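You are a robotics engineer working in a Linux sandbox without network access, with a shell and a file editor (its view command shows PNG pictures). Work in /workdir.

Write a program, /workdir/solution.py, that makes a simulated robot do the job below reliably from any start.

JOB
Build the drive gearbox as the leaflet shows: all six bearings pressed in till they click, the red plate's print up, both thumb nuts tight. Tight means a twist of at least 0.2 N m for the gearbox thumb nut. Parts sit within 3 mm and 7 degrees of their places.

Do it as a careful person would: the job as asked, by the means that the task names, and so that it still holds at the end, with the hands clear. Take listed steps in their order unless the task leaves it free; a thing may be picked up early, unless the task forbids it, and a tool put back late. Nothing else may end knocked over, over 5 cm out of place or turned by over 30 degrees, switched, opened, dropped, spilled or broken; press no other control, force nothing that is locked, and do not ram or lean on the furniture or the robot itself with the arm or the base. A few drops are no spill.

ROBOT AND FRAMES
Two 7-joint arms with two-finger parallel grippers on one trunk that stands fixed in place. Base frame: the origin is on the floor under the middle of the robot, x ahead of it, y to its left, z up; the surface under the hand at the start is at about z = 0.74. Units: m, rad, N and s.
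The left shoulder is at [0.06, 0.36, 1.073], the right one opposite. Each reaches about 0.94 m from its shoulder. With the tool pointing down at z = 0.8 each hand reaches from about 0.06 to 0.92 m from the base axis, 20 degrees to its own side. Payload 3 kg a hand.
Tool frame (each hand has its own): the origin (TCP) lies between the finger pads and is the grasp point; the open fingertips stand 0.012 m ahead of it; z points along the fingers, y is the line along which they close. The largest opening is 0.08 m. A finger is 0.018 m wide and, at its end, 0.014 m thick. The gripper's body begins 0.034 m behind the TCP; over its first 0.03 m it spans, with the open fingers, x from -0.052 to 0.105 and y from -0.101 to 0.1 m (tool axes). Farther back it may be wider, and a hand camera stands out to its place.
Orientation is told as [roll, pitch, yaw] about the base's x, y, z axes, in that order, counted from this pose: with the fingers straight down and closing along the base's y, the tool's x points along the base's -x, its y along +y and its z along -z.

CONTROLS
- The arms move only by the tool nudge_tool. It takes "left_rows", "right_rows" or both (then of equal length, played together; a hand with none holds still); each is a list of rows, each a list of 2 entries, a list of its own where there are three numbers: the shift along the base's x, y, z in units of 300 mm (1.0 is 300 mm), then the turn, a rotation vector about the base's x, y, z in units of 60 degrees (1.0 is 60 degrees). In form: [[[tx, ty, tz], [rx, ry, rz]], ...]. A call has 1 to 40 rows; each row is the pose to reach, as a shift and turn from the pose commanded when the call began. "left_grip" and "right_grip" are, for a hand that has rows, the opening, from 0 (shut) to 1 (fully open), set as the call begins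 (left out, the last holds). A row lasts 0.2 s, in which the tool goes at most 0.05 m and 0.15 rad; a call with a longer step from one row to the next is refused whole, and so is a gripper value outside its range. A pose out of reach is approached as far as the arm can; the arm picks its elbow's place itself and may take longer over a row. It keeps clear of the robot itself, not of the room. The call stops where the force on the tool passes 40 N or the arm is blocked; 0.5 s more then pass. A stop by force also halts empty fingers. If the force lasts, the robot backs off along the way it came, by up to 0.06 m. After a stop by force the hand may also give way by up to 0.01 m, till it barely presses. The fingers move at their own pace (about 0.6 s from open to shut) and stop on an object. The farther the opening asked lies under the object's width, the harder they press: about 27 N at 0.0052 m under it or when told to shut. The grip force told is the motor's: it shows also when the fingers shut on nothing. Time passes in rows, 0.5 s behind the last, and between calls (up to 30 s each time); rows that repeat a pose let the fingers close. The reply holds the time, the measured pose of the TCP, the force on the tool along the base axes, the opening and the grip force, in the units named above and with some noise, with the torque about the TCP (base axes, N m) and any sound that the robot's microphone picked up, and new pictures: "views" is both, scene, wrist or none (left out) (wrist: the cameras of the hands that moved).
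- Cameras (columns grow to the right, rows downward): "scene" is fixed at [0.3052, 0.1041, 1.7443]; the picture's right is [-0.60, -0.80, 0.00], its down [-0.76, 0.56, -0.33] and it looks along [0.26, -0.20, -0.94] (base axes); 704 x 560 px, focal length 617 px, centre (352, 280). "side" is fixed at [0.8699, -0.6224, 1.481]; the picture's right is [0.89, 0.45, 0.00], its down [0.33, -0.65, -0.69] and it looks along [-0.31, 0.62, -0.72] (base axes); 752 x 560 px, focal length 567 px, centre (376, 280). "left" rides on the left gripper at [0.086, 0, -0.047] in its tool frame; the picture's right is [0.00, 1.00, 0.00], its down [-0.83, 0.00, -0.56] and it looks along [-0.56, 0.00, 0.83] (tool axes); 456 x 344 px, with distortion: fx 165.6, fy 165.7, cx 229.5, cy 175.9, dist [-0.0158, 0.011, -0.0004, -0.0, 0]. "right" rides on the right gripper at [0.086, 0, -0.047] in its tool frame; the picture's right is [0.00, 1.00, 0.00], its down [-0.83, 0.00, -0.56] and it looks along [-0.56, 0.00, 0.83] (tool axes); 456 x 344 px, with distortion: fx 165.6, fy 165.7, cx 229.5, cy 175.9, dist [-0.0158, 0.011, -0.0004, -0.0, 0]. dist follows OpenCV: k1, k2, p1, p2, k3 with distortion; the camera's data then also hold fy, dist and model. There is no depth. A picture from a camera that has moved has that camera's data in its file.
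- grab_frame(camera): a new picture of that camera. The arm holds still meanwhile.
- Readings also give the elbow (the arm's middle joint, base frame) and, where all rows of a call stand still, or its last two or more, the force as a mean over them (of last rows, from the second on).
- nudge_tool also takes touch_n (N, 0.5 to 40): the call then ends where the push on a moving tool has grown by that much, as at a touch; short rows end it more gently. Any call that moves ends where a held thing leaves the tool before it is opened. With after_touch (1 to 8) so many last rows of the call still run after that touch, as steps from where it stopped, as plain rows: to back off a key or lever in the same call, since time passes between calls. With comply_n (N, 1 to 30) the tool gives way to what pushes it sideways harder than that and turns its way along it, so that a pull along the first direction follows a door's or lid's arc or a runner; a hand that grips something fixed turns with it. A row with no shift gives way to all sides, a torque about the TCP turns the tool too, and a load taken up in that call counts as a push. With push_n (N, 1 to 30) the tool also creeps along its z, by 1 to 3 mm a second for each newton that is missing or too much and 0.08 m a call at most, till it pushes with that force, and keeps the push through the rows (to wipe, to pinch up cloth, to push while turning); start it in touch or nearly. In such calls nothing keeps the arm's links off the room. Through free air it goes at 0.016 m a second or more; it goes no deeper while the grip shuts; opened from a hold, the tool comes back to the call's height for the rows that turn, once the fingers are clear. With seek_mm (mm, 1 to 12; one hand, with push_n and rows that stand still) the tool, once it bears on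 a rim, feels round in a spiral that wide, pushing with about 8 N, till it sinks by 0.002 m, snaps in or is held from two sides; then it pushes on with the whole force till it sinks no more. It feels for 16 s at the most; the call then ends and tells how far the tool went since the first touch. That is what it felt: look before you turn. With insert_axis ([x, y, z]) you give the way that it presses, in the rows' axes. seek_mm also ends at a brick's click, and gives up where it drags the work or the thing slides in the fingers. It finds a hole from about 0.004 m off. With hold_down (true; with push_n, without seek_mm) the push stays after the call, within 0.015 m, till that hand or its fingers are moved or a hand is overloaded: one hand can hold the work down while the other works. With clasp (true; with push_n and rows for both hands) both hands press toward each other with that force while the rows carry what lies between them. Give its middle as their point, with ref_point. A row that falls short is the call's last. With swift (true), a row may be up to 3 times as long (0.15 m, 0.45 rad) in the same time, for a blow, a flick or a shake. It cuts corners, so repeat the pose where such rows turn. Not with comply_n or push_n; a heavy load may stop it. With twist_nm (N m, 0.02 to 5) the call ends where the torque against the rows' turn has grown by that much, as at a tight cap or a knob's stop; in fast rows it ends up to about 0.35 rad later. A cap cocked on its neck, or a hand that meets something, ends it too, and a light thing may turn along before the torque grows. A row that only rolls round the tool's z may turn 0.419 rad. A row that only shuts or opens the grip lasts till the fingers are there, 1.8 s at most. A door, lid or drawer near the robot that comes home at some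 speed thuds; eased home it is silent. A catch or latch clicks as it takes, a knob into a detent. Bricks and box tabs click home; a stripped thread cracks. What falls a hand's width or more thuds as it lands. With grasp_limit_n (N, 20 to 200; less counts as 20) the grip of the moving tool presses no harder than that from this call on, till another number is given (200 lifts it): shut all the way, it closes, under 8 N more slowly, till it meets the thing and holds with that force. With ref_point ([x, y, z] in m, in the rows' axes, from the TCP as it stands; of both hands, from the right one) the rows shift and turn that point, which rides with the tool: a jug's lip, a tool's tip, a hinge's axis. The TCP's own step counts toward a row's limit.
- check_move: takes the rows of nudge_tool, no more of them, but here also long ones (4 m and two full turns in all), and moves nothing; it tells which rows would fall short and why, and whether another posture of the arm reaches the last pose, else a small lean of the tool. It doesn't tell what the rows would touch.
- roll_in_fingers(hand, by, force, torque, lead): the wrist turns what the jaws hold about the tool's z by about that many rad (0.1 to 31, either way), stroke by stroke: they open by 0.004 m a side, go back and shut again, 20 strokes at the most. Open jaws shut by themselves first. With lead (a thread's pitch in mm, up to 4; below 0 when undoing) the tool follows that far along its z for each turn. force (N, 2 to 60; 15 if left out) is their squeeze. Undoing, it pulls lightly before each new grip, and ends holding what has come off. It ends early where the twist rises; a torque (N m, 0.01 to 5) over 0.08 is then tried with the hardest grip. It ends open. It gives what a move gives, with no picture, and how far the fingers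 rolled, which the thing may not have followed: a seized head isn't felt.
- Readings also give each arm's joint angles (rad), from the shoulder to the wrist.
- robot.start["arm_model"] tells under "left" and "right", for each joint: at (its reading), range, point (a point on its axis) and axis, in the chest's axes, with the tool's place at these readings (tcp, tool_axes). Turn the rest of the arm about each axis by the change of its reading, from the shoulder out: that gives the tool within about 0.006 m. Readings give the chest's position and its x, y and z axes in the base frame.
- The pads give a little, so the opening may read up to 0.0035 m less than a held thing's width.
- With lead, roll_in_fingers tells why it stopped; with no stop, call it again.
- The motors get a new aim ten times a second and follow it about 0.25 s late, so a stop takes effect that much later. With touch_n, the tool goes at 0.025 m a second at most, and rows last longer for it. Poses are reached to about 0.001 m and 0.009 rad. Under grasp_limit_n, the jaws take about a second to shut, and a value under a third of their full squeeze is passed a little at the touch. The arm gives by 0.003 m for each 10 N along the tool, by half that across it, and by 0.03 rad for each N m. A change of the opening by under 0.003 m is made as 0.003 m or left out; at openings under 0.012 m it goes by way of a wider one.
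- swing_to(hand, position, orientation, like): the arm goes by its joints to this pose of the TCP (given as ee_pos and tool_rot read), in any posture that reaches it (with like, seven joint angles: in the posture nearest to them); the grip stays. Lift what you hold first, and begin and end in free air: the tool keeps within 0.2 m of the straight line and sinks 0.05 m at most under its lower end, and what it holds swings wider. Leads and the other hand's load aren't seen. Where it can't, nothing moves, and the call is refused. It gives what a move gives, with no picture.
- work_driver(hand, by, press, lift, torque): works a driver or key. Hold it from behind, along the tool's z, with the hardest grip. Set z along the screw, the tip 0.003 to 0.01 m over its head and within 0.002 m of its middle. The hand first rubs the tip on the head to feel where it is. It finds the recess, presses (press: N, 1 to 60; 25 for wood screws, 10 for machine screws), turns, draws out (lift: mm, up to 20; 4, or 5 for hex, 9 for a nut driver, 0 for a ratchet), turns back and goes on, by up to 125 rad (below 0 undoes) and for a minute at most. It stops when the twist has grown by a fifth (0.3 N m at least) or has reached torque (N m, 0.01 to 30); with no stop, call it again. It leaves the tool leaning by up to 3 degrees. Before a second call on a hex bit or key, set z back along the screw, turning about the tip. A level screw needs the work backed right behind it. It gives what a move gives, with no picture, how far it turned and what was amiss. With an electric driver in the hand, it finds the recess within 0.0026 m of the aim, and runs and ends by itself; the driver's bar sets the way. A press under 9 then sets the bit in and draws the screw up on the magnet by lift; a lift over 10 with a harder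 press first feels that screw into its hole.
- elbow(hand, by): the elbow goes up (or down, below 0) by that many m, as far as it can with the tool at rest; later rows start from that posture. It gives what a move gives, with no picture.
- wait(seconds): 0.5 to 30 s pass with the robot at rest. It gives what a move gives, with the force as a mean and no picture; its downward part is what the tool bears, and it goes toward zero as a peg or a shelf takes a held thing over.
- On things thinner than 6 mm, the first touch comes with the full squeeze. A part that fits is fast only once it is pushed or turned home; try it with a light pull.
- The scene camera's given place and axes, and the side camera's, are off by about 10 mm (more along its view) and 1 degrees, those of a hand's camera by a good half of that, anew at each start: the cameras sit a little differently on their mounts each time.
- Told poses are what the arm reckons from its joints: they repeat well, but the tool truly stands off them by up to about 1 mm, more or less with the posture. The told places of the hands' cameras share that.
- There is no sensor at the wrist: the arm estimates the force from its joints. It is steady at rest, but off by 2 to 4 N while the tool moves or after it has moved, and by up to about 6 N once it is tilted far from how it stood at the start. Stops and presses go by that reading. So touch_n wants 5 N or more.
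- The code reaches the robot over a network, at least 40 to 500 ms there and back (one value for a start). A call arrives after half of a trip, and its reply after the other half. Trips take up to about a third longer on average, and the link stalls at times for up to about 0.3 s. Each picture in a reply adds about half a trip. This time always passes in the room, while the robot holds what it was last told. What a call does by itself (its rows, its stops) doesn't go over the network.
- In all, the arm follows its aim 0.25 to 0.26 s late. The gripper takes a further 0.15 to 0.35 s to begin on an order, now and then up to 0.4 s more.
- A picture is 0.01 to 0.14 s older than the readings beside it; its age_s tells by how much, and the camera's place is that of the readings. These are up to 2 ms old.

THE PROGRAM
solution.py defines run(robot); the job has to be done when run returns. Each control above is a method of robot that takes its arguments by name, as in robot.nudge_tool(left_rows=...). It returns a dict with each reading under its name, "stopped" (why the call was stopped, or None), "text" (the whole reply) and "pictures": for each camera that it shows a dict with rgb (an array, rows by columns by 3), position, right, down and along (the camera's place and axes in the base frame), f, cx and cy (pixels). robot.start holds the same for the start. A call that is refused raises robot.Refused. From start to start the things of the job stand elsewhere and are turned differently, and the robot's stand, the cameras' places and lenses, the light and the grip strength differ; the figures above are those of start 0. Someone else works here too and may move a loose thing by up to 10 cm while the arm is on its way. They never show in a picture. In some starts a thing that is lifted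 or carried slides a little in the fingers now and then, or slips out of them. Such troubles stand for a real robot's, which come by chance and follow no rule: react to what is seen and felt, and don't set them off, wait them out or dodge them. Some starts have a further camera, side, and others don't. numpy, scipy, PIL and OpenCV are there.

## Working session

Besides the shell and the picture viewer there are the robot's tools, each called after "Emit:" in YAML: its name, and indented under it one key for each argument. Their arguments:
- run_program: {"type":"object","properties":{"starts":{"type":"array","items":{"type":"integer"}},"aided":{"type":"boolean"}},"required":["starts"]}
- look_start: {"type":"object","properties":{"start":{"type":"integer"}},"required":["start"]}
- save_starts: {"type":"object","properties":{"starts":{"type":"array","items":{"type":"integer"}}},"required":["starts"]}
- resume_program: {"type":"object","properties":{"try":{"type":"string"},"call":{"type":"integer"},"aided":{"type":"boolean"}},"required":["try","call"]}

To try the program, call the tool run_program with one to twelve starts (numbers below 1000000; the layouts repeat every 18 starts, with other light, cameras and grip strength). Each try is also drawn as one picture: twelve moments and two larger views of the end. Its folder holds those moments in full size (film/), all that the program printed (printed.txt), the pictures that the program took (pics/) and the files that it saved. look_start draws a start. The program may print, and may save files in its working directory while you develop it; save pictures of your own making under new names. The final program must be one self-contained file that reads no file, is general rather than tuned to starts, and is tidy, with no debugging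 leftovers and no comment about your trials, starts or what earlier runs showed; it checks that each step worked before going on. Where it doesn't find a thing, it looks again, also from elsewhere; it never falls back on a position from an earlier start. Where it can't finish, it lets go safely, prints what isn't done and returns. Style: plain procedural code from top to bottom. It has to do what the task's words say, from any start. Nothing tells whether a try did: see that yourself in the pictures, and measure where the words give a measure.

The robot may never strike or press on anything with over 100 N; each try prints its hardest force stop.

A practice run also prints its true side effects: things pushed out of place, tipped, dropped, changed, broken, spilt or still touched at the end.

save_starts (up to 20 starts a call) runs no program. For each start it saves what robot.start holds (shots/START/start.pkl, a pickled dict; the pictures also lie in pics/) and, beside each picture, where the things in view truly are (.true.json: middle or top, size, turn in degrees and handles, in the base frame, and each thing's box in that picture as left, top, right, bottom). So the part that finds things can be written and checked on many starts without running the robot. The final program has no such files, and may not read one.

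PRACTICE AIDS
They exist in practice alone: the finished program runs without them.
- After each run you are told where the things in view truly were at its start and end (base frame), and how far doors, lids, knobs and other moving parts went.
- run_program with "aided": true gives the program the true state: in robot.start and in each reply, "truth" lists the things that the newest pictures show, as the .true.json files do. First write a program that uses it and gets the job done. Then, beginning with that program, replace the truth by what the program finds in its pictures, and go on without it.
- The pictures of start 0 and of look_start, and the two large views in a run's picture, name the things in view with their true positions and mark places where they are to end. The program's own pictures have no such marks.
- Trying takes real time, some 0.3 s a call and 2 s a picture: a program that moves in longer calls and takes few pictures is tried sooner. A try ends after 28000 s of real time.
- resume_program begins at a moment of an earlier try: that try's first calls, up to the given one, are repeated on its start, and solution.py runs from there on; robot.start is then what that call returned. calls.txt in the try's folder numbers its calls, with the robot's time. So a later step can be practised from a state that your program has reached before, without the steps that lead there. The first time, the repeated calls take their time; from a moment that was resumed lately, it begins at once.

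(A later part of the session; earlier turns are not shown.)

View /workdir/v/a.png

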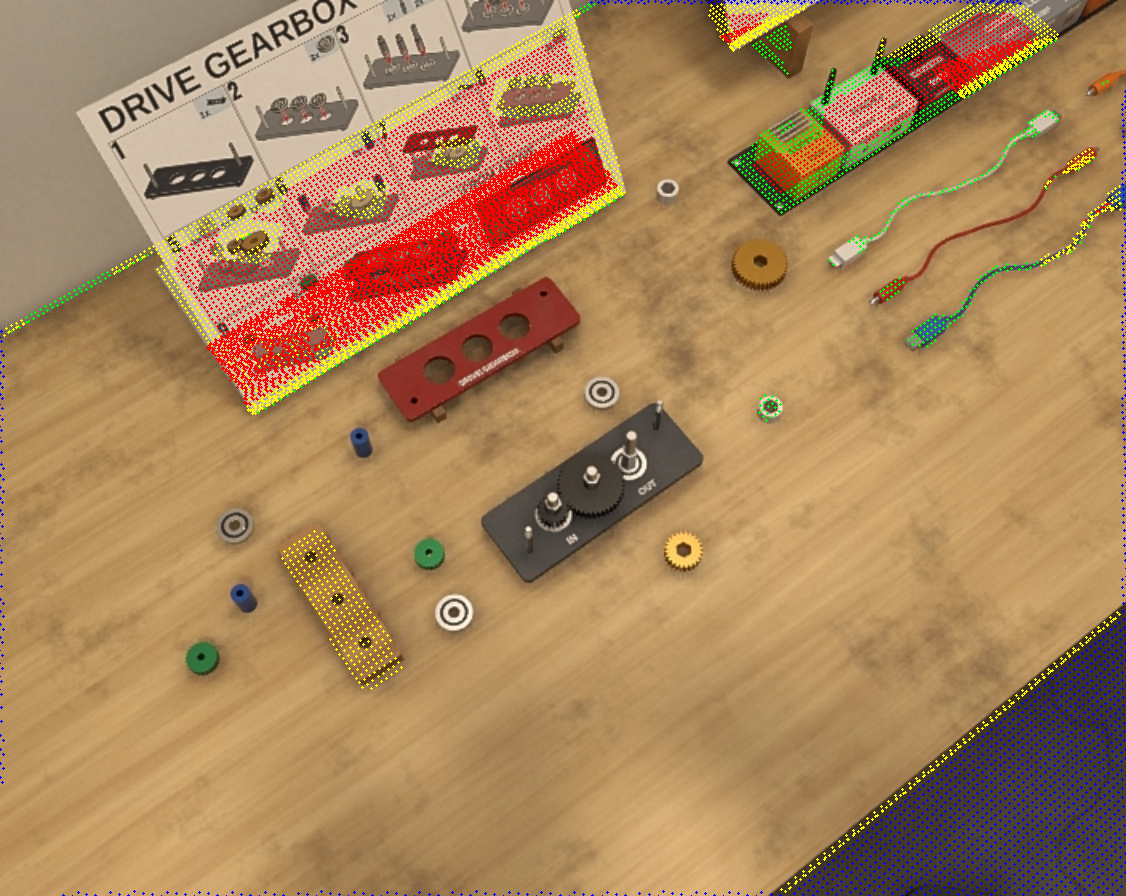

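```bash
cd /workdir; wc -l src/*; ls runs | tail -20
```

```text
  194 src/a_head.py
  214 src/b_vision.py
  179 src/b_wander.py
  297 src/c_motion.py
  313 src/d_survey.py
  208 src/e_plan.py
  322 src/f_handle.py
  139 src/f_strays.py
   76 src/g_run.py
 1942 total
028_start220
028_start221
028_start222
028_start223
028_start224
028_start225
029_start220
029_start223
030_start226
030_start227
030_start228
030_start229
030_start230
030_start231
030_start232
030_start233
030_start234
030_start235
030_start236
030_start237
```

```bash
cd /workdir; cat src/e_plan.py
```

```text
# ---------------------------------------------------------------- choosing a grasp
# A grasp has a part, a hand, the tool's pose, and the part's offset from the TCP.

SWEEP = np.radians(33)   # how far a gear is turned either way to find the hexagon
STEEP = np.radians(62)   # the greatest pitch at which the hand still gets near the table


def crowding(room):
    """What it costs to have so little room round the hand."""
    return (max(14 * MM - room, 0) / (5 * MM)) ** 2


def whim(job):
    """A chance cost that grows with the setbacks of this step, so that other ways get tried."""
    return 0.4 * min(job.setbacks, 8) * job.random.random()


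def grasps(job, part, hand, pitches=(0.0,)):
    """The ways in which the hand can take the part, each with its cost."""
    kit, points = KIT[part.kind], obstacles(job, part)
    yaws = yaws_at(hand, part.pose)
    if part.kind == 'plate':
        across = part.pose[3] + np.pi / 2 + np.pi * np.arange(-3, 3)
        yaws = across[(across > yaws[0]) & (across < yaws[-1])]
    for pitch in pitches:
        rise = max(kit.hold - 12 * MM * abs(np.sin(pitch)), lowest_height(pitch) - part.pose[2])
        for yaw in yaws:
            offset = np.array([-7.5 * MM * np.sin(pitch), 0, -rise, part.pose[3] - yaw])
            if part.kind == 'plate':
                offset[:2] += (about_z(offset[3]) @ [-SPOTS['IN'][0] / 2 * MM, 0, 0])[:2]
            pose = tool_for(offset, part.pose, pitch)
            spare = spare_reach(hand, pose)
            if spare < 0:
                continue
            above = points[points[:, 2] > max(part.pose[2], pose[2] - TIPS - 4 * MM)]
            room = clearance(above, pose, kit.width + 10 * MM)
            if room > -4 * MM:
                turn = abs(yaw - job.aim[hand][3])
                cost = crowding(room) + 0.15 * turn + 4 * abs(pitch) + 40 * max(0.025 - spare, 0) + (hand != job.busy)
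                yield SimpleNamespace(part=part, hand=hand, pose=pose, offset=offset, cost=cost + whim(job))


def is_hexagonal(kind):
    return 'gear' in kind or kind == 'spacer'


def approaches(job, step, hand):
    """The yaws at which the hand can put the step's part in its place, each with its cost."""
    kit, points = KIT[step.kind], obstacles(job)
    target = spot_of(job, step, step.release + kit.hold)
    if step.kind == 'plate':
        target[:2] = placed([SPOTS['IN'][0] / 2 * MM, 0, 0], job.base)[:2]
    spare = spare_reach(hand, tool(target, 0))
    least, greatest = yaws_at(hand, target, 2)
    points = points[points[:, 2] > target[2] - TIPS]
    sweep = SWEEP if is_hexagonal(step.kind) else 0
    resting = at_height(target, TABLE + SHOULDER + kit.hold - 3 * MM)
    for yaw in job.base[3] + np.radians(np.arange(-450, 540, 180 if step.kind == 'plate' else 15)):
        if spare < 0 or not least + sweep / 2 < yaw < greatest - sweep / 2:
            continue
        room = min([clearance(points, tool(target, yaw), kit.width + 9 * MM)]
                   + [clearance(points, tool(resting, yaw + turn), kit.width) for turn in (-sweep, sweep) if sweep])
        camera = placed([-0.086, 0, 0], tool(target, yaw))
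        cost = crowding(room) + 10 * np.hypot(*(camera - job.base[:3])[:2]) + 60 * max(0.03 - spare, 0)
        if room > -2 * MM:
            yield yaw, cost + whim(job)


def choose(job, step):
    """The best grasp from which the step's part can go straight to its place, or None."""
    options = []
    for hand in job.calibrated:
        ways = list(approaches(job, step, hand))
        for part in [part for part in job.parts if part.kind == step.kind and ways]:
            for grasp in grasps(job, part, hand):
                for yaw, cost in ways:
                    if grasp.cost < 7 and (step.kind != 'plate' or np.cos(yaw + grasp.offset[3] - job.base[3]) > 0.999):
                        options.append((grasp.cost + cost + 0.1 * abs(yaw - grasp.pose[3]), grasp, yaw))
    return min(options, key=lambda option: option[0])[1:] if options else None


def choose_fetch(job, step):
    """The best grasp of the step's part, leaning if need be, or None."""
    pitches = np.radians([0, -6, -11, -16, -20, 12, 18, 24, 30, 36])
    options = [grasp for part in job.parts if part.kind == step.kind
               for hand in job.calibrated for grasp in grasps(job, part, hand, pitches)]
    return min(options, key=lambda grasp: grasp.cost, default=None)


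def body_of(kind):
    """Points all over a part, about its foot."""
    kit, model = KIT[kind], part_model(KIT[kind])
    return np.vstack([tops(kit.shape), np.vstack([model.rims[:, 0], model.skin[:, 0]]) + [0, 0, kit.height / 2]])


def holds_on(kind, middle, axes):
    """The ways to grip a fallen part: the point, the part's axis and its width there, and the tool's yaws."""
    kit = KIT[kind]
    if kind == 'plate':
        yaws = np.arctan2(axes[1, 0], axes[0, 0]) + np.pi * np.arange(-2.5, 3)
        return [(middle + axes[:, 0] * SPOTS[spot][0] / 2 * MM, axes[:, 2], kit.width, yaws) for spot in ('IN', 'OUT')]
    holds = []
    for axis in [axes[:, 2]] if kind in ONE_WAY_UP else [axes[:, 2], -axes[:, 2]]:
        heading, foot = np.arctan2(axis[1], axis[0]), middle - axis * kit.height / 2
        heights = {'short shaft': (29, 19), 'long shaft': (29, 19, 50), 'standoff': (24, 15)}.get(kind)
        points = [foot + axis * height * MM for height in heights] if heights else [middle]
        yaws = heading + np.radians(np.arange(-540, 540, 15))
        yaws = yaws[abs(axis[1] * np.cos(yaws) - axis[0] * np.sin(yaws)) < (0.12 if heights else 0.45)]
        holds += [(point, axis, kit.width, yaws) for point in points]
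        if abs(axis[2]) < 0.3:   # a part on its side can also be moved by its two ends
            holds.append((middle, axis, kit.height, heading + np.pi * np.arange(-2.5, 3)))
    return holds


def turn_upright(kind, pitch, axis, height):
    """The pitch at which to put a part down, and the cost of that.

    The part is gripped at this pitch and this height over its foot; its axis is given in the tool's heading.
    """
    if abs(axis[1]) > 0.8:
        return pitch, 6
    tilt = np.arctan2(axis[0], axis[2]) - 2 * np.pi * (axis[2] < 0 < axis[0] < 0.5)
    upright, tall, cost = pitch - tilt, KIT[kind].height > 0.02, 6 * abs(axis[1])
    if tall and not -0.4 < upright < STEEP:   # it is laid on its side, to be gripped better
        final = upright + np.sign(tilt) * np.pi / 2
        return final, cost + 4 + 50 * abs(final - np.clip(final, -0.53, STEEP))
    if kind == 'plate':
        return np.clip(upright, -0.4, 0.4), cost + 30 * max(abs(upright) - 0.3, 0)
    final = np.clip(upright, -0.4, STEEP if tall or upright > 2 else 0.85)
    drop = max(lowest_height(final) - TABLE - height - 3 * MM, 0)
    return final, cost + (8 if upright > 2 else 2) * abs(upright - final) + 500 * drop * tall


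def choose_rescue(job, kind, middle, axes):
    """The best grasp of a part that lies anyhow."""
    kit, points, options = KIT[kind], obstacles(job), []
    body = middle + (body_of(kind) - [0, 0, kit.height / 2]) @ axes.T
    for hand in job.calibrated:
        least, greatest = yaws_at(hand, middle, 2)
        for point, axis, width, yaws in holds_on(kind, middle, axes):
            for yaw, pitch in product(yaws[(yaws > least) & (yaws < greatest)], np.radians([0, -15, -30, 15, 30])):
                final, cost = turn_upright(kind, pitch, axis @ about_z(yaw), (point - middle) @ axis + kit.height / 2)
                cost += abs(pitch) + (hand != job.busy) + whim(job)
                cost += 2 * max(-pitch * np.cos(yaw - outward(hand, point)), 0)   # that straightens the wrist
                for up, aside in product((3, 7, 10.5, 12), (0,) if kind == 'plate' else (0, -4.5, 4.5)):
                    pose = tool(point + np.array([aside * np.cos(yaw), aside * np.sin(yaw), up]) * MM, yaw, pitch)
                    options.append(SimpleNamespace(hand=hand, pose=pose, width=width, final=final, axis=axis, body=body,
                                                   cost=cost + 0.03 * up + 0.15 * abs(aside)))
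    best = SimpleNamespace(cost=35)
    for grasp in sorted(options, key=lambda grasp: grasp.cost):
        pose = grasp.pose
        if grasp.cost < best.cost and pose[2] > lowest_height(pose[4]) - 1.5 * MM and spare_reach(grasp.hand, pose) > 0:
            pose[2] = max(pose[2], lowest_height(pose[4]))
            above = points[points[:, 2] > pose[2] - 0.025]
            room = min(clearance(above, pose, grasp.width + gap) for gap in (9 * MM, 0))
            grasp.cost += (max(4 * MM - room, 0) / (2 * MM)) ** 2
            if grasp.cost < best.cost and (kind == 'plate' or clearance(body, pose, grasp.width + 0.015) > MM):
                best = grasp
    if best.cost == 35:
        raise Setback(f'no hand can get at the fallen {kind}')
    return best


def free_place(job, pitch):
    """The tool's pose at which to lay the held part down: in the open, and easy to take again."""
    hand, held, here, points = job.busy, job.held, job.aim[job.busy], obstacles(job)
    tree, body = cKDTree(points[:, :2]), held_points(job, tool(np.zeros(3), 0, pitch))
    z = max(TABLE - body[:, 2].min(), lowest_height(pitch))
    axis = about_y(pitch - held.pitch) @ held.axis
    lying = KIT[held.kind].height > 0.02 and abs(axis[2]) < 0.7
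    step = next_step(job, held.kind)
    finishers = {other: [yaw for yaw, _ in approaches(job, step, other)] for other in job.calibrated}
    options = []
    for place in np.mgrid[0.36:0.79:0.02, -0.44:0.47:0.02].reshape(2, -1).T:
        gap = tree.query(place)[0]
        if gap < 0.03:
            continue
        near = [other for other in finishers if spare_reach(other, tool([*place, 0.76], 0)) > 0.04]
        leads = np.array([yaw - job.base[3] - yaws_at(other, place, 2).mean()
                          for other in near for yaw in finishers[other]])
        for yaw in yaws_at(hand, place, 13):
            easy = len(leads) and (held.kind != 'plate' or abs(wrapped(yaw + held.offset[3] + leads)).min() < 2)
            cost = (3 * np.hypot(*(place - here[:2])) + 0.2 * abs(yaw - here[3]) + 8 * (not easy)
                    + 60 * max(0.06 - gap, 0) + 40 * max(0.42 - place[0], 0) * (pitch > 0.7))
            if pitch < 0.7 or abs(yaw - outward(hand, place)) < 0.9:
                options.append((cost + whim(job), tool([*place, z], yaw, pitch)))
    least, best = np.inf, None
    for cost, pose in sorted(options, key=lambda option: option[0]):
        overhead = tool(pose[:3] + [0, 0, 0.06], 0)
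        if cost >= least or min(spare_reach(hand, pose), spare_reach(hand, overhead)) < 0.02:
            continue
        gap = tree.query(placed(body[::5], pose)[:, :2])[0].min()
        cost += 100 * max(0.04 - gap, 0) + 20 * (gap < 0.012)
        poses = [pose]
        if lying:   # it is to be gripped next with the hand leaning over its top
            yaws = yaws_at(hand, pose, 2)
            turn = wrapped(pose[3] + np.arctan2(-axis[1], -axis[0]) - yaws.mean())
            poses.append(tool([*pose[:2], lowest_height(-0.52)], yaws.mean() + turn, -0.52))
            cost += 5 * (abs(turn) > 2 or spare_reach(hand, poses[1]) < 0.02)
        if cost < least:
            cost += sum(crowding(clearance(points[points[:, 2] > TABLE], pose, held.width + 10 * MM)) for pose in poses)
        if cost < least:
            least, best = cost, poses[0]
    if least > 25:
        raise Setback('no free place on the table')
    return best
```

```bash
cd /workdir; cat src/f_handle.py src/f_strays.py src/g_run.py
```

```text
# ---------------------------------------------------------------- handling the parts

FREE_TURNS = 5.6 * 2 * np.pi   # how far a nut runs before it comes near the plate
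SEARCH = [(0, 0)] + [(radius * MM * np.cos(angle), radius * MM * np.sin(angle))
                     for radius, first in ((1.0, 0), (1.8, 30))
                     for angle in np.radians(first + np.array([0, 180, 60, 240, 120, 300]))]


def forget(job, part):
    job.parts = [other for other in job.parts if other is not part]
    if part.score == SURE:
        job.last_seen[part.kind] = part.pose[:3]


def look_at(job, grasp):
    """Measures a loose part from above; returns whether the grasp still fits it."""
    part, hand = grasp.part, grasp.hand
    kit = KIT[part.kind]
    travel(job, hand, at_height(grasp.pose, max(0.83, part.pose[2] + kit.height + 0.047)), kit.width + 10 * MM)
    view = hand_view(job, hand)
    if part.kind == 'plate':
        pose, score = find_slab(view, 'plate', part.pose, 0.02)
        pose, contrast = align(view, kit.shape, pose, [6 * MM, 6 * MM, 8 * MM, 0.01])
        pose[3] = part.pose[3] + wrapped(pose[3] - part.pose[3])
        score, kind = min(score + 0.1, 6 * contrast), 'plate'
    else:
        guesses = {part.kind: part.pose}
        if 'shaft' in part.kind and part.score < SURE:   # from afar the two kinds look alike
            guesses = {'short shaft': at_height(part.pose, TABLE), 'long shaft': at_height(part.pose, RACK)}
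        pose, score, kind = max((find_part(view, kind, guess, 0.012) + (kind,) for kind, guess in guesses.items()),
                                key=lambda found: found[1])
    if score < (0.68 if 'shaft' in kind and part.score < SURE else 0.62):
        forget(job, part)
        job.misses.append(part)
        raise Setback(f'no {part.kind} where it was seen')
    fits = kind == part.kind and np.hypot(*(pose - part.pose)[:2]) < 6 * MM and abs(pose[3] - part.pose[3]) < 0.1
    part.kind, part.pose, part.score = kind, pose, SURE
    return fits


def grip_at(job, hand, pose, kind, expected, slack=3 * MM):
    """Sinks the open fingers to the pose and shuts them on a part; returns its width."""
    settle(job, hand, at_height(pose, pose[2] + 3 * MM), MM, NEAR / 2)
    move(job, hand, (at_height(job.aim[hand], job.aim[hand][2] + pose[2] - where(job, hand)[2]), SLOW))
    width = set_fingers(job, hand, 0)
    if abs(width - expected) > slack:
        set_fingers(job, hand, max(width, expected) + 9 * MM)
        raise Setback(f'the {kind} is not between the fingers')
    return width


def take(job, grasp):
    """Grips the part, which has just been looked at."""
    part, hand = grasp.part, grasp.hand
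    kit = KIT[part.kind]
    pose = tool_for(grasp.offset, part.pose, grasp.pose[4])
    forget(job, part)
    job.touched.append((kit.shape, part.pose))
    move(job, hand, (at_height(pose, job.aim[hand][2] - 5 * MM), CARRY),
         (at_height(pose, part.pose[2] + kit.height + TIPS + 8 * MM), CARRY / 2))
    width = grip_at(job, hand, pose, part.kind, kit.width)
    here = where(job, hand)
    offset = np.r_[(part.pose[:3] - here[:3]) @ about_z(here[3]), part.pose[3] - here[3]]
    offset[1] = grasp.offset[1]
    if part.kind == 'plate':   # the web between its holes centres the plate between the fingers
        offset[[0, 3]] = grasp.offset[[0, 3]]
    job.held = SimpleNamespace(kind=part.kind, offset=offset, body=placed(body_of(part.kind), offset),
                               axis=np.array([0, 0, 1]), pitch=pose[4], width=width)


def check_grip(job):
    if abs(job.read[job.busy + '_grip_width'] - job.held.width) > 3 * MM:
        raise Setback(f'the {job.held.kind} slipped in the fingers')


def let_go(job):
    """Opens the fingers a little, and rises clear."""
    hand, here = job.busy, where(job, job.busy)
    top = held_points(job, here)[:, 2].max()
    move(job, hand, (at_height(job.aim[hand], here[2]), NEAR), opening=job.held.width + 9 * MM, rest=3)
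    job.held = None
    move(job, hand, (at_height(job.aim[hand], max(top + TIPS, here[2]) + 6 * MM), NEAR))


def put_down(job, pitch):
    """Lays the held part down on a free place of the table, with the hand at this pitch; returns its pose."""
    hand, points = job.busy, obstacles(job)
    move(job, hand, (lifted(job, job.aim[hand], points, job.held.width, 6 * MM), NEAR))
    pose = free_place(job, pitch)
    lean_to(job, hand, at_height(pose, pose[2] + 0.022), margin=10 * MM if abs(pitch) < 0.7 else 5 * MM)
    feel_down(job, hand, lowest_height(pitch) - MM)
    place = at_height(held_pose(job, where(job, hand)), TABLE)
    let_go(job)
    return place


def fetch(job, step):
    """Brings a part that can't go straight to its place to where it can."""
    grasp = choose_fetch(job, step)
    if not grasp:   # it may be some other thing that only looks like the part
        for part in [part for part in job.parts if part.kind == step.kind]:
            forget(job, part)
            job.misses.append(part)
        raise Setback(f'no hand can take the {step.kind}')
    if look_at(job, grasp):
        take(job, grasp)
        place = put_down(job, job.held.pitch)
        job.parts.append(SimpleNamespace(kind=step.kind, pose=place, score=SURE))
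        rise(job)
        unwind(job)


def stand_off(job, step, yaw):
    """A pose beside the gearbox, with the held part over the table and its place in the camera's sight."""
    hand, points, options = job.busy, obstacles(job), []
    half_width = KIT[step.kind].shape[:, 3:5].sum(axis=1).max()
    for side in (-1, 1):
        aside = about_z(job.base[3]) @ [0, side * (half_width + 0.046) - step.at[1], 0]
        place = np.r_[spot_of(job, step, step.entry + 5 * MM)[:3] + aside, yaw + job.held.offset[3]]
        low = tool_for(job.held.offset, place, 0)
        pose = lifted(job, low, points, job.held.width, 6 * MM)
        behind = -(aside @ about_z(yaw))[0] / np.linalg.norm(aside)
        options.append((np.hypot(*(pose - job.aim[hand])[:2]) + 3 * (pose[2] - low[2]) + max(behind - 0.3, 0)
                        + 150 * max(0.008 - spare_reach(hand, pose), 0), pose))
    return min(options, key=lambda option: option[0])[1]


def aim_at(job, step):
    """Looks at the gearbox past the held part, and returns the part's pose over its place."""
    hand, held = job.busy, job.held
    view = hand_view(job, hand)
    check_grip(job)
    if 'shaft' not in held.kind and held.kind != 'plate':   # it may have slid down in the fingers
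        pose = held_pose(job, where(job, hand))
        seen, contrast = align(view, KIT[held.kind].shape, pose - [0, 0, 2 * MM, 0], [0, 0, 5 * MM, 0])
        if contrast > 0.08 and seen[2] < pose[2] - 1.5 * MM:
            held.offset[2] += seen[2] - pose[2]
            held.body[:, 2] += seen[2] - pose[2]
    if not fit_base(job, view):
        job.base_known = False
        raise Setback('the base is not where it was')
    target = spot_of(job, step, step.entry)
    shaft = next((done for done in job.done if done.spot == step.spot and 'shaft' in done.kind), None)
    if shaft:
        foot = np.r_[placed(shaft.at + [0, 0, shaft.seat], job.base), 0]
        tip, contrast = align(view, KIT[shaft.kind].shape[2:], foot, [1.5 * MM, 1.5 * MM, 0, 0])
        if contrast > 0.1 and np.hypot(*(tip - foot)[:2]) < 2 * MM:
            target[:2] = tip[:2]
    return target


def enter(job, step, target, yaw):
    """Gets the held part's foot past the rim or the tip at the entry of its place."""
    hand, offset = job.busy, job.held.offset
    twist = wrapped(target[3] - yaw - offset[3]) if step.kind == 'plate' else 0
    target = np.r_[target[:3], yaw + offset[3] + twist]
    pose = tool_for(offset, target, 0)
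    depth = min(5.5 * MM, step.entry - step.release + 1.5 * MM)
    within = (0.35 if 'stud' in step.spot or step.kind == 'plate' else 0.6) * MM
    entered = pose[2] - depth + (2.2 * MM if depth > 4 * MM else 5.5 * MM)
    travel(job, hand, at_height(pose, pose[2] + HEADROOM), margin=4 * MM)
    start = feel_down(job, hand, pose[2] + 4 * MM)
    start += 2 * MM * (start > pose[2] + 5.5 * MM)
    for shift in SEARCH if step.kind in ('bearing', 'plate') else SEARCH[:2]:
        aside = np.r_[about_z(pose[3])[:2, :2] @ shift, 0, 0, 0, 0]
        settle(job, hand, at_height(pose, start) + aside, within, NEAR / 2)
        z = feel_down(job, hand, pose[2] - depth)
        if z > entered and step.kind not in ('bearing', 'plate'):
            move(job, hand, push_n=6, seek_mm=4, rest=2)
            job.aim[hand] = where(job, hand)
            z = job.aim[hand][2]
        check_grip(job)
        if z < entered:
            return True
        start = z + 2 * MM
        move(job, hand, (at_height(job.aim[hand], start), NEAR / 2))
    return False


def slide_home(job, step):
    """Lowers the entered part to where it is let go, turning it where a hexagon holds it up."""
    hand = job.busy
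    lift = TABLE - job.held.offset[2]
    bottom = step.release - (1.5 * MM if step.release == step.seat else 0)
    yaw = job.aim[hand][3]
    for attempt in range(20):
        foot = feel_down(job, hand, lift + bottom) - lift
        check_grip(job)
        on_shoulder = is_hexagonal(step.kind) and foot > SHOULDER - 4 * MM
        if foot < step.release + 2.5 * MM or (attempt > 2 and not on_shoulder):
            break
        pose = tool([*job.aim[hand][:2], lift + foot - 2.5 * MM], yaw)
        if attempt < 3:
            turn = np.array([0, 0, 0, SWEEP if on_shoulder else 0.05, 0, 0])
            move(job, hand, *[(pose + way * turn, SLOW) for way in (0, 1, -1)], turn_rate=0.4)
            move(job, hand, (pose, SLOW))
        else:
            # The shaft turns along, so the gear is lifted off it for each small turn.
            pose = at_height(job.aim[hand], lift + foot + 2 * MM)
            move(job, hand, (pose, NEAR / 2), (tool(pose, yaw + SWEEP * (attempt - 11) / 8), NEAR))
    return foot < max(step.release + 3 * MM, min(step.entry, SHOULDER if is_hexagonal(step.kind) else 1) - 4 * MM)


def press_bearing(job, step):
    """Presses the bearing that lies in its hole till it clicks."""
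    hand = job.busy
    top = TABLE + step.seat + KIT['bearing'].height + TIPS
    pose = tool(spot_of(job, step, top - TABLE), job.aim[hand][3])
    move(job, hand, (at_height(pose, max(job.aim[hand][2], top + 12 * MM)), NEAR))
    set_fingers(job, hand, 0 if step.seat < 0.02 else 14 * MM)
    settle(job, hand, at_height(pose, top + 9 * MM), MM)
    z = feel_down(job, hand, top - 2 * MM)
    if z > top + 4 * MM:   # a bearing that hangs on the rim may sink at a touch
        z = feel_down(job, hand, top - 2 * MM)
    for depth in (10, 12.5, 15, 17, 19):
        if 'snap' in job.heard or z > top + 4 * MM or job.read[hand + '_contact_force'][2] > 35:
            break
        move(job, hand, (at_height(job.aim[hand], where(job, hand)[2] - depth * MM), SLOW), rest=2, touch_n=40)
    move(job, hand, (at_height(job.aim[hand], z + 5 * MM), NEAR / 2))
    if 'snap' not in job.heard:
        job.unheard += z < top + 2 * MM
        if job.unheard < 3:
            raise Setback(f'the bearing at {step.spot} did not click')
        print(f'Not sure: the bearing at {step.spot} is down, but no click was heard.')


def tighten(job, step):
    """Turns the nut down its stud stroke by stroke, and on till the fingers slip round it."""
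    hand, width = job.busy, KIT['nut'].width
    axis, points = at_height(job.aim[hand], TABLE + step.seat + 19 * MM), obstacles(job)
    yaws = yaws_at(hand, axis, 49)
    nearest = abs(yaws - axis[3]).argmin()
    runs, _ = ndimage.label([k == nearest or clearance(points, tool(axis, yaw), width + 8 * MM) > MM
                             for k, yaw in enumerate(yaws)])
    least, greatest = yaws[runs == runs[nearest]][[0, -1]]
    idle, loaded = [], []

    def turn(by, speed):
        pose = job.aim[hand] - [0, 0, 2 * MM * (job.turned < 2 * np.pi), 0, 0, 0]
        move(job, hand, (pose, NEAR / 2), (pose - [0, 0, 0, by, 0, 0], NEAR), turn_rate=speed)
        if abs(job.read[hand + '_grip_width'] - width) > 3 * MM:
            raise Setback('the nut is not between the fingers')
        job.turned += by
        return job.read[hand + '_wrist_torque'][2]

    def regrip(yaw, deeper=0.0):
        move(job, hand, (where(job, hand), NEAR), opening=width + 8 * MM, rest=2)
        idle.append(job.read[hand + '_wrist_torque'][2])
        poses = [tool(axis, job.aim[hand][3]), tool(axis, yaw), tool(axis[:3] - [0, 0, deeper], yaw)]
        move(job, hand, *[(pose, NEAR) for pose in poses], turn_rate=2.0)
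        move(job, hand, opening=0)

    while job.turned < FREE_TURNS - 0.01 or not idle:
        idle.append(turn(np.clip(job.aim[hand][3] - least, 0, max(FREE_TURNS - job.turned, 0)), 2.0))
        regrip(greatest)
    for stroke in range(24):
        loaded += [turn(min(0.45, (greatest - least) / 2), 0.5) for _ in range(2)]
        tight = stroke > 6 and np.mean(loaded[-8:]) - np.mean(idle) > 0.11
        if tight:
            break
        regrip(max(greatest - np.pi / 2 * (stroke % 2 == 0), min(least + 0.9, greatest)))

    # The last strokes use more of the pads, with the fingers on either side of the line to the next bearing.
    across = [yaw for yaw in job.base[3] + 0.35 + np.pi * np.arange(-4, 5) if least + 0.45 < yaw < greatest - 0.45]
    for yaw in across[-1:] * 3 * bool(tight):
        regrip(yaw + 0.45, 3.5 * MM)
        turn(0.9, 0.4)
    move(job, hand, (where(job, hand), NEAR), opening=width + 8 * MM, rest=2)
    move(job, hand, (at_height(job.aim[hand], axis[2] + 12 * MM), NEAR))
    if not tight:
        raise Setback(f'the nut at {step.spot} does not get tight')


def is_seated(job, step):
    """Looks whether the part that was let go over its seat has sunk down to it."""
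    rise(job, TABLE + step.entry + 0.047)
    view = hand_view(job, job.busy)
    others = shifted(built_solids(job), -step.at - [0, 0, step.seat])
    seat = spot_of(job, step, step.seat)
    pose, contrast = align(view, KIT[step.kind].shape, seat + [0, 0, 3 * MM, 0], [0, 0, 8 * MM, 0], others)
    return contrast > 0.03 and abs(pose[2] - seat[2]) < (2 if step.kind == 'plate' else 4.5) * MM


def finish(job, step):
    """Makes fast the part that sits in its place, and counts the step as done."""
    if step.kind == 'bearing':
        press_bearing(job, step)
    if step.kind == 'nut':
        tighten(job, step)
    job.done.append(step)
    job.last_seen.pop(step.kind, None)
    job.setbacks = job.unheard = 0
    rise(job)


def install(job, step):
    """Takes a part for this step of the leaflet and puts it in its place."""
    choice = choose(job, step)
    if not choice:
        return fetch(job, step)
    grasp, yaw = choice
    if not look_at(job, grasp):
        return
    take(job, grasp)
    job.heard, job.turned = '', 0.0
    for _ in range(2):
        travel(job, grasp.hand, stand_off(job, step, yaw))
        if enter(job, step, aim_at(job, step), yaw):
            break
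    else:
        raise Setback(f'the {step.kind} does not go on at {step.spot}')
    if not slide_home(job, step):
        raise Setback(f'the {step.kind} does not slide home at {step.spot}')
    if step.kind == 'nut':
        job.held = None
    else:
        let_go(job)
    if step.release > step.seat + 10 * MM and not is_seated(job, step):
        raise Setback(f'the {step.kind} is not seen on its seat')
    finish(job, step)


# ---------------------------------------------------------------- parts that have gone astray

def look_round(job, middle, z):
    """Pictures of a place from four sides."""
    hand = nearest_hand(job, [*middle[:2], z])
    pose = within_reach(hand, tool([*middle[:2], z], 0), 0.02)
    yaws, views = yaws_at(hand, pose, 9)[1::2], []
    for yaw in yaws[::1 if job.aim[hand][3] < yaws.mean() else -1]:
        travel(job, hand, lifted(job, tool(pose, yaw), obstacles(job), 0, 10 * MM), opening=0)
        views.append(hand_view(job, hand))
        if np.hypot(*(pose[:2] - job.base[:2])) < 0.1:
            fit_base(job, views[-1], 4 * MM)
    return views


def look_for(job, scene, kind, place, half):
    """The score and the lie of the likeliest part of this kind within `half` of a place."""
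    def look(place, half, z):
        views, step = look_round(job, place, z), next_step(job, kind)
        return find_lie(views, scene, kind, known_things(job), place, half, spot_of(job, step, step.seat))

    z = 0.865 if half > 0.05 or kind == 'plate' else 0.83
    score, middle, axes = look(place, half, z)
    if score > 0.45 and (np.hypot(*(middle - place)[:2]) > 0.015 or z - middle[2] > 0.11):
        closer = look(middle, 0.012, middle[2] + (0.105 if kind == 'plate' else 0.075))
        if closer[0] > score - 0.1 or score < 0.7:
            return closer
    return score, middle, axes


def new_places(job, scene, kind):
    """The places beside the gearbox at which the scene shows something new of this kind's colour."""
    new = scene.new & ~silhouettes(scene, known_things(job))
    labels, count = ndimage.label(ndimage.binary_dilation(new, iterations=3))
    tint, picture, places = scene.colours[KIT[kind].colour] * new, scene.picture, []
    areas = ndimage.sum(tint, labels, np.arange(1, count + 1))
    for label in 1 + np.argsort(-areas)[:np.sum(areas > 10)]:
        row, column = ndimage.center_of_mass(tint, labels, label)
        ray = scene.axes @ [column - picture['cx'], row - picture['cy'], picture['f']]
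        places.append(scene.eye + ray * (TABLE + 0.012 - scene.eye[2]) / ray[2])
    return [place for place in places if NEAR_EDGE < place[0] < 1.0 and abs(place[1]) < 0.7][:3]


def resume(job, step, foot):
    """Finishes a step whose part was found in its place."""
    if step.kind in ('bearing', 'nut'):
        ways = [(cost, hand, yaw) for hand in job.calibrated for yaw, cost in approaches(job, step, hand)]
        if not ways:
            raise Setback(f'no hand can get at the {step.kind} at {step.spot}')
        _, hand, yaw = min(ways)
        kit, place = KIT[step.kind], spot_of(job, step, 0)
        travel(job, hand, tool([*place[:2], 0.84], yaw), kit.width + 9 * MM)
        move(job, hand, (tool([*place[:2], foot + kit.height + TIPS + 10 * MM], yaw), NEAR))
        if step.kind == 'nut':
            grip_at(job, hand, tool([*place[:2], foot + kit.hold], yaw), 'nut', kit.width)
    finish(job, step)


def rescue(job, kind, middle, axes):
    """Picks up a part that lies anyhow, and puts it on the table: upright, or so that it can be set upright next."""
    job.last_seen[kind] = middle
    job.setbacks += 0.5
    grasp = choose_rescue(job, kind, middle, axes)
    hand, pose = grasp.hand, grasp.pose
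    clear = max(grasp.body[:, 2].max() + 0.03, pose[2] + 0.02)
    lean_to(job, hand, at_height(pose, max(clear, 0.85)), grasp.width + 9 * MM)
    move(job, hand, (at_height(pose, clear - 8 * MM), NEAR * 2))
    if all(feel_down(job, hand, pose[2] + 3 * MM) > pose[2] + 5 * MM for _ in range(2)):
        raise Setback(f'the fingers do not get round the {kind}')
    width = grip_at(job, hand, pose, kind, grasp.width, 5.5 * MM)
    here = where(job, hand)
    offset = np.r_[np.zeros(3), np.arctan2(axes[1, 0], axes[0, 0]) - here[3]]
    job.held = SimpleNamespace(kind=kind, offset=offset, body=(grasp.body - here[:3]) @ about_z(here[3]),
                               axis=grasp.axis @ about_z(here[3]), pitch=pose[4], width=width)
    put_down(job, grasp.final)
    rise(job, 0.86)


def retrieve(job, kind, middle, axes):
    """Does with a part that was found what its lie calls for."""
    kit, step = KIT[kind], LEAFLET[len(job.done)]
    body = middle + (body_of(kind) - [0, 0, kit.height / 2]) @ axes.T
    itself = (cKDTree(body[:, :2]).query(job.clutter[:, :2])[0] < 0.012) & (job.clutter[:, 2] < TABLE + 0.015)
    job.clutter = job.clutter[~itself]
    up = axes[2, 2] if kind in ONE_WAY_UP else abs(axes[2, 2])
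    upright = up > np.cos(np.radians(4 if kind == 'plate' else 10))
    pose = np.r_[middle - [0, 0, kit.height / 2], np.arctan2(axes[1, 0], axes[0, 0]) * (kind == 'plate')]
    seat = spot_of(job, step, step.release if kind == 'nut' else step.seat)
    ground = min([TABLE, {'long shaft': RACK, 'plate': STAND}.get(kind, TABLE)], key=lambda z: abs(z - pose[2]))
    if upright and kind == step.kind and np.hypot(*(pose - seat)[:2]) < 3.5 * MM and pose[2] < seat[2] + 4 * MM:
        resume(job, step, pose[2])
    elif upright and pose[2] < ground + 3.5 * MM and not covers(KIT['base'].shape, job.base, middle, 0):
        job.parts.append(SimpleNamespace(kind=kind, pose=at_height(pose, ground), score=SURE))
    else:
        rescue(job, kind, middle, axes)


def sweep(job, scene, kind):
    """Looks all over the table, beginning where the part was last seen and where the scene camera can't see."""
    places = np.mgrid[0.43:0.85:0.19, -0.4:0.5:0.2, TABLE:1].reshape(3, -1).T
    corners = places[:, None] + [[x, y, 0] for x in (-0.07, 0.07) for y in (-0.07, 0.07)]
    shown = in_picture(scene, project(scene, corners.reshape(-1, 3))).reshape(-1, 4).all(axis=1)
    distances = np.linalg.norm(places - job.last_seen.get(kind, job.base[:3]), axis=1)
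    for place in places[np.argsort(distances + 0.1 * shown)]:
        score, middle, axes = look_for(job, scene, kind, place, 0.12)
        if score - 0.15 * missed(job, kind, middle) > 0.7:
            job.misses.append(SimpleNamespace(kind=kind, pose=middle))
            return retrieve(job, kind, middle, axes)
    job.setbacks += 10
    raise Setback(f'no {kind} is to be seen')


def search(job, kind):
    """Looks for a part that is lacking: where the scene has changed, on the gearbox, then all over the table."""
    photograph(job)
    scene, found = compare_scene(job), [(0.58,)]
    for part in job.parts:
        if marked(scene, scene.gone, part):
            forget(job, part)
    lid = placed(tops(KIT['base'].shape[:1]), at_height(job.base, TABLE))
    if sample(scene.things.astype(np.uint8), project(scene, [lid]), cv2.INTER_NEAREST).mean() < 0.8:
        job.base, _ = find_gearbox(job, scene, job.base, 0.12)
        find_base(job)
    looks = [(place, 0.05 if kind == 'plate' else 0.035, 0.15) for place in new_places(job, scene, kind)]
    if kind in job.last_seen:
        looks += [(job.base[:3], 0.12, 0), (job.last_seen[kind], 0.045, 0)]
    for place, half, credit in looks:
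        score, *lie = look_for(job, scene, kind, place, half)
        found.append((score + credit, *lie))
        if score + credit > 0.82:
            break
    _, *lie = max(found, key=lambda find: find[0])
    if lie:
        return retrieve(job, kind, *lie)
    read_scene(job)
    if lacking(job, kind) > 0:
        sweep(job, scene, kind)


# ---------------------------------------------------------------- the job

def recover(job):
    """After a setback: lays down what the hand still holds, and takes the hand up."""
    if job.held and job.read[job.busy + '_grip_width'] < 3 * MM:
        job.held = None
    if job.cramped:
        unwind(job)
    if job.held:   # it may have slid down to the very fingertips
        body = job.held.body
        job.held.body = np.vstack([body, body - [0, 0, np.clip(body[:, 2].max() + TIPS, 0, 0.03)]])
        put_down(job, np.clip(job.held.pitch, -0.4, 0.65))
    if job.busy:
        rise(job, 0.86)


def advance(job):
    """Does the next thing that is due."""
    missing = [step.kind for step in LEAFLET[len(job.done):] if lacking(job, step.kind) > 0]
    doubtful = [part for part in job.parts if part.score < 0.75]
    if not job.surveyed:
        survey(job)
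    elif not job.oriented:
        get_bearings(job)
    elif not job.base_known:
        find_base(job)
    elif doubtful:
        ways = [grasp for hand in job.calibrated for grasp in grasps(job, doubtful[0], hand)]
        doubtful[0].score = 0.75
        if ways:
            look_at(job, min(ways, key=lambda grasp: grasp.cost))
    elif missing:
        search(job, missing[0])
    else:
        install(job, LEAFLET[len(job.done)])


def run(robot):
    job = SimpleNamespace(
        # the robot: its readings, the poses last ordered, the hand at work and what that holds
        robot=robot, read=dict(robot.start), heard='', aim={hand: np.zeros(6) for hand in SIDES},
        busy=None, held=None, cramped=False,
        # the cameras
        scenes=[], errors={camera: np.zeros(6) for camera in ('scene', *SIDES)}, calibrated=[], landmarks=[],
        oriented=False,
        # the table
        surveyed=False, base=None, base_known=False, parts=[], stand=np.zeros((0, 3)), clutter=np.zeros((0, 3)),
        touched=[], last_seen={}, misses=[],
        # the work
        done=[], turned=0.0, unheard=0, setbacks=0, random=np.random.default_rng(0))
    for hand in SIDES:
        job.aim[hand] = where(job, hand)
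    for hand in SIDES:
        job.busy = hand
        park(job)
    tries, upset = [0] * len(LEAFLET), False
    while len(job.done) < len(LEAFLET) and tries[len(job.done)] < 50 and job.setbacks < 25:
        tries[len(job.done)] += 1
        try:
            if upset:
                recover(job)
            upset = False
            advance(job)
        except (Setback, robot.Refused) as setback:
            print(f'Step {len(job.done) + 1}: {setback}.')
            upset, job.setbacks = True, job.setbacks + 1
    for _ in range(3):
        try:
            recover(job)
            park(job)
        except (Setback, robot.Refused) as setback:
            print(f'While clearing the hands: {setback}.')
    for step in LEAFLET[len(job.done):]:
        print(f'Not done: {step.kind} at {step.spot}.')
```

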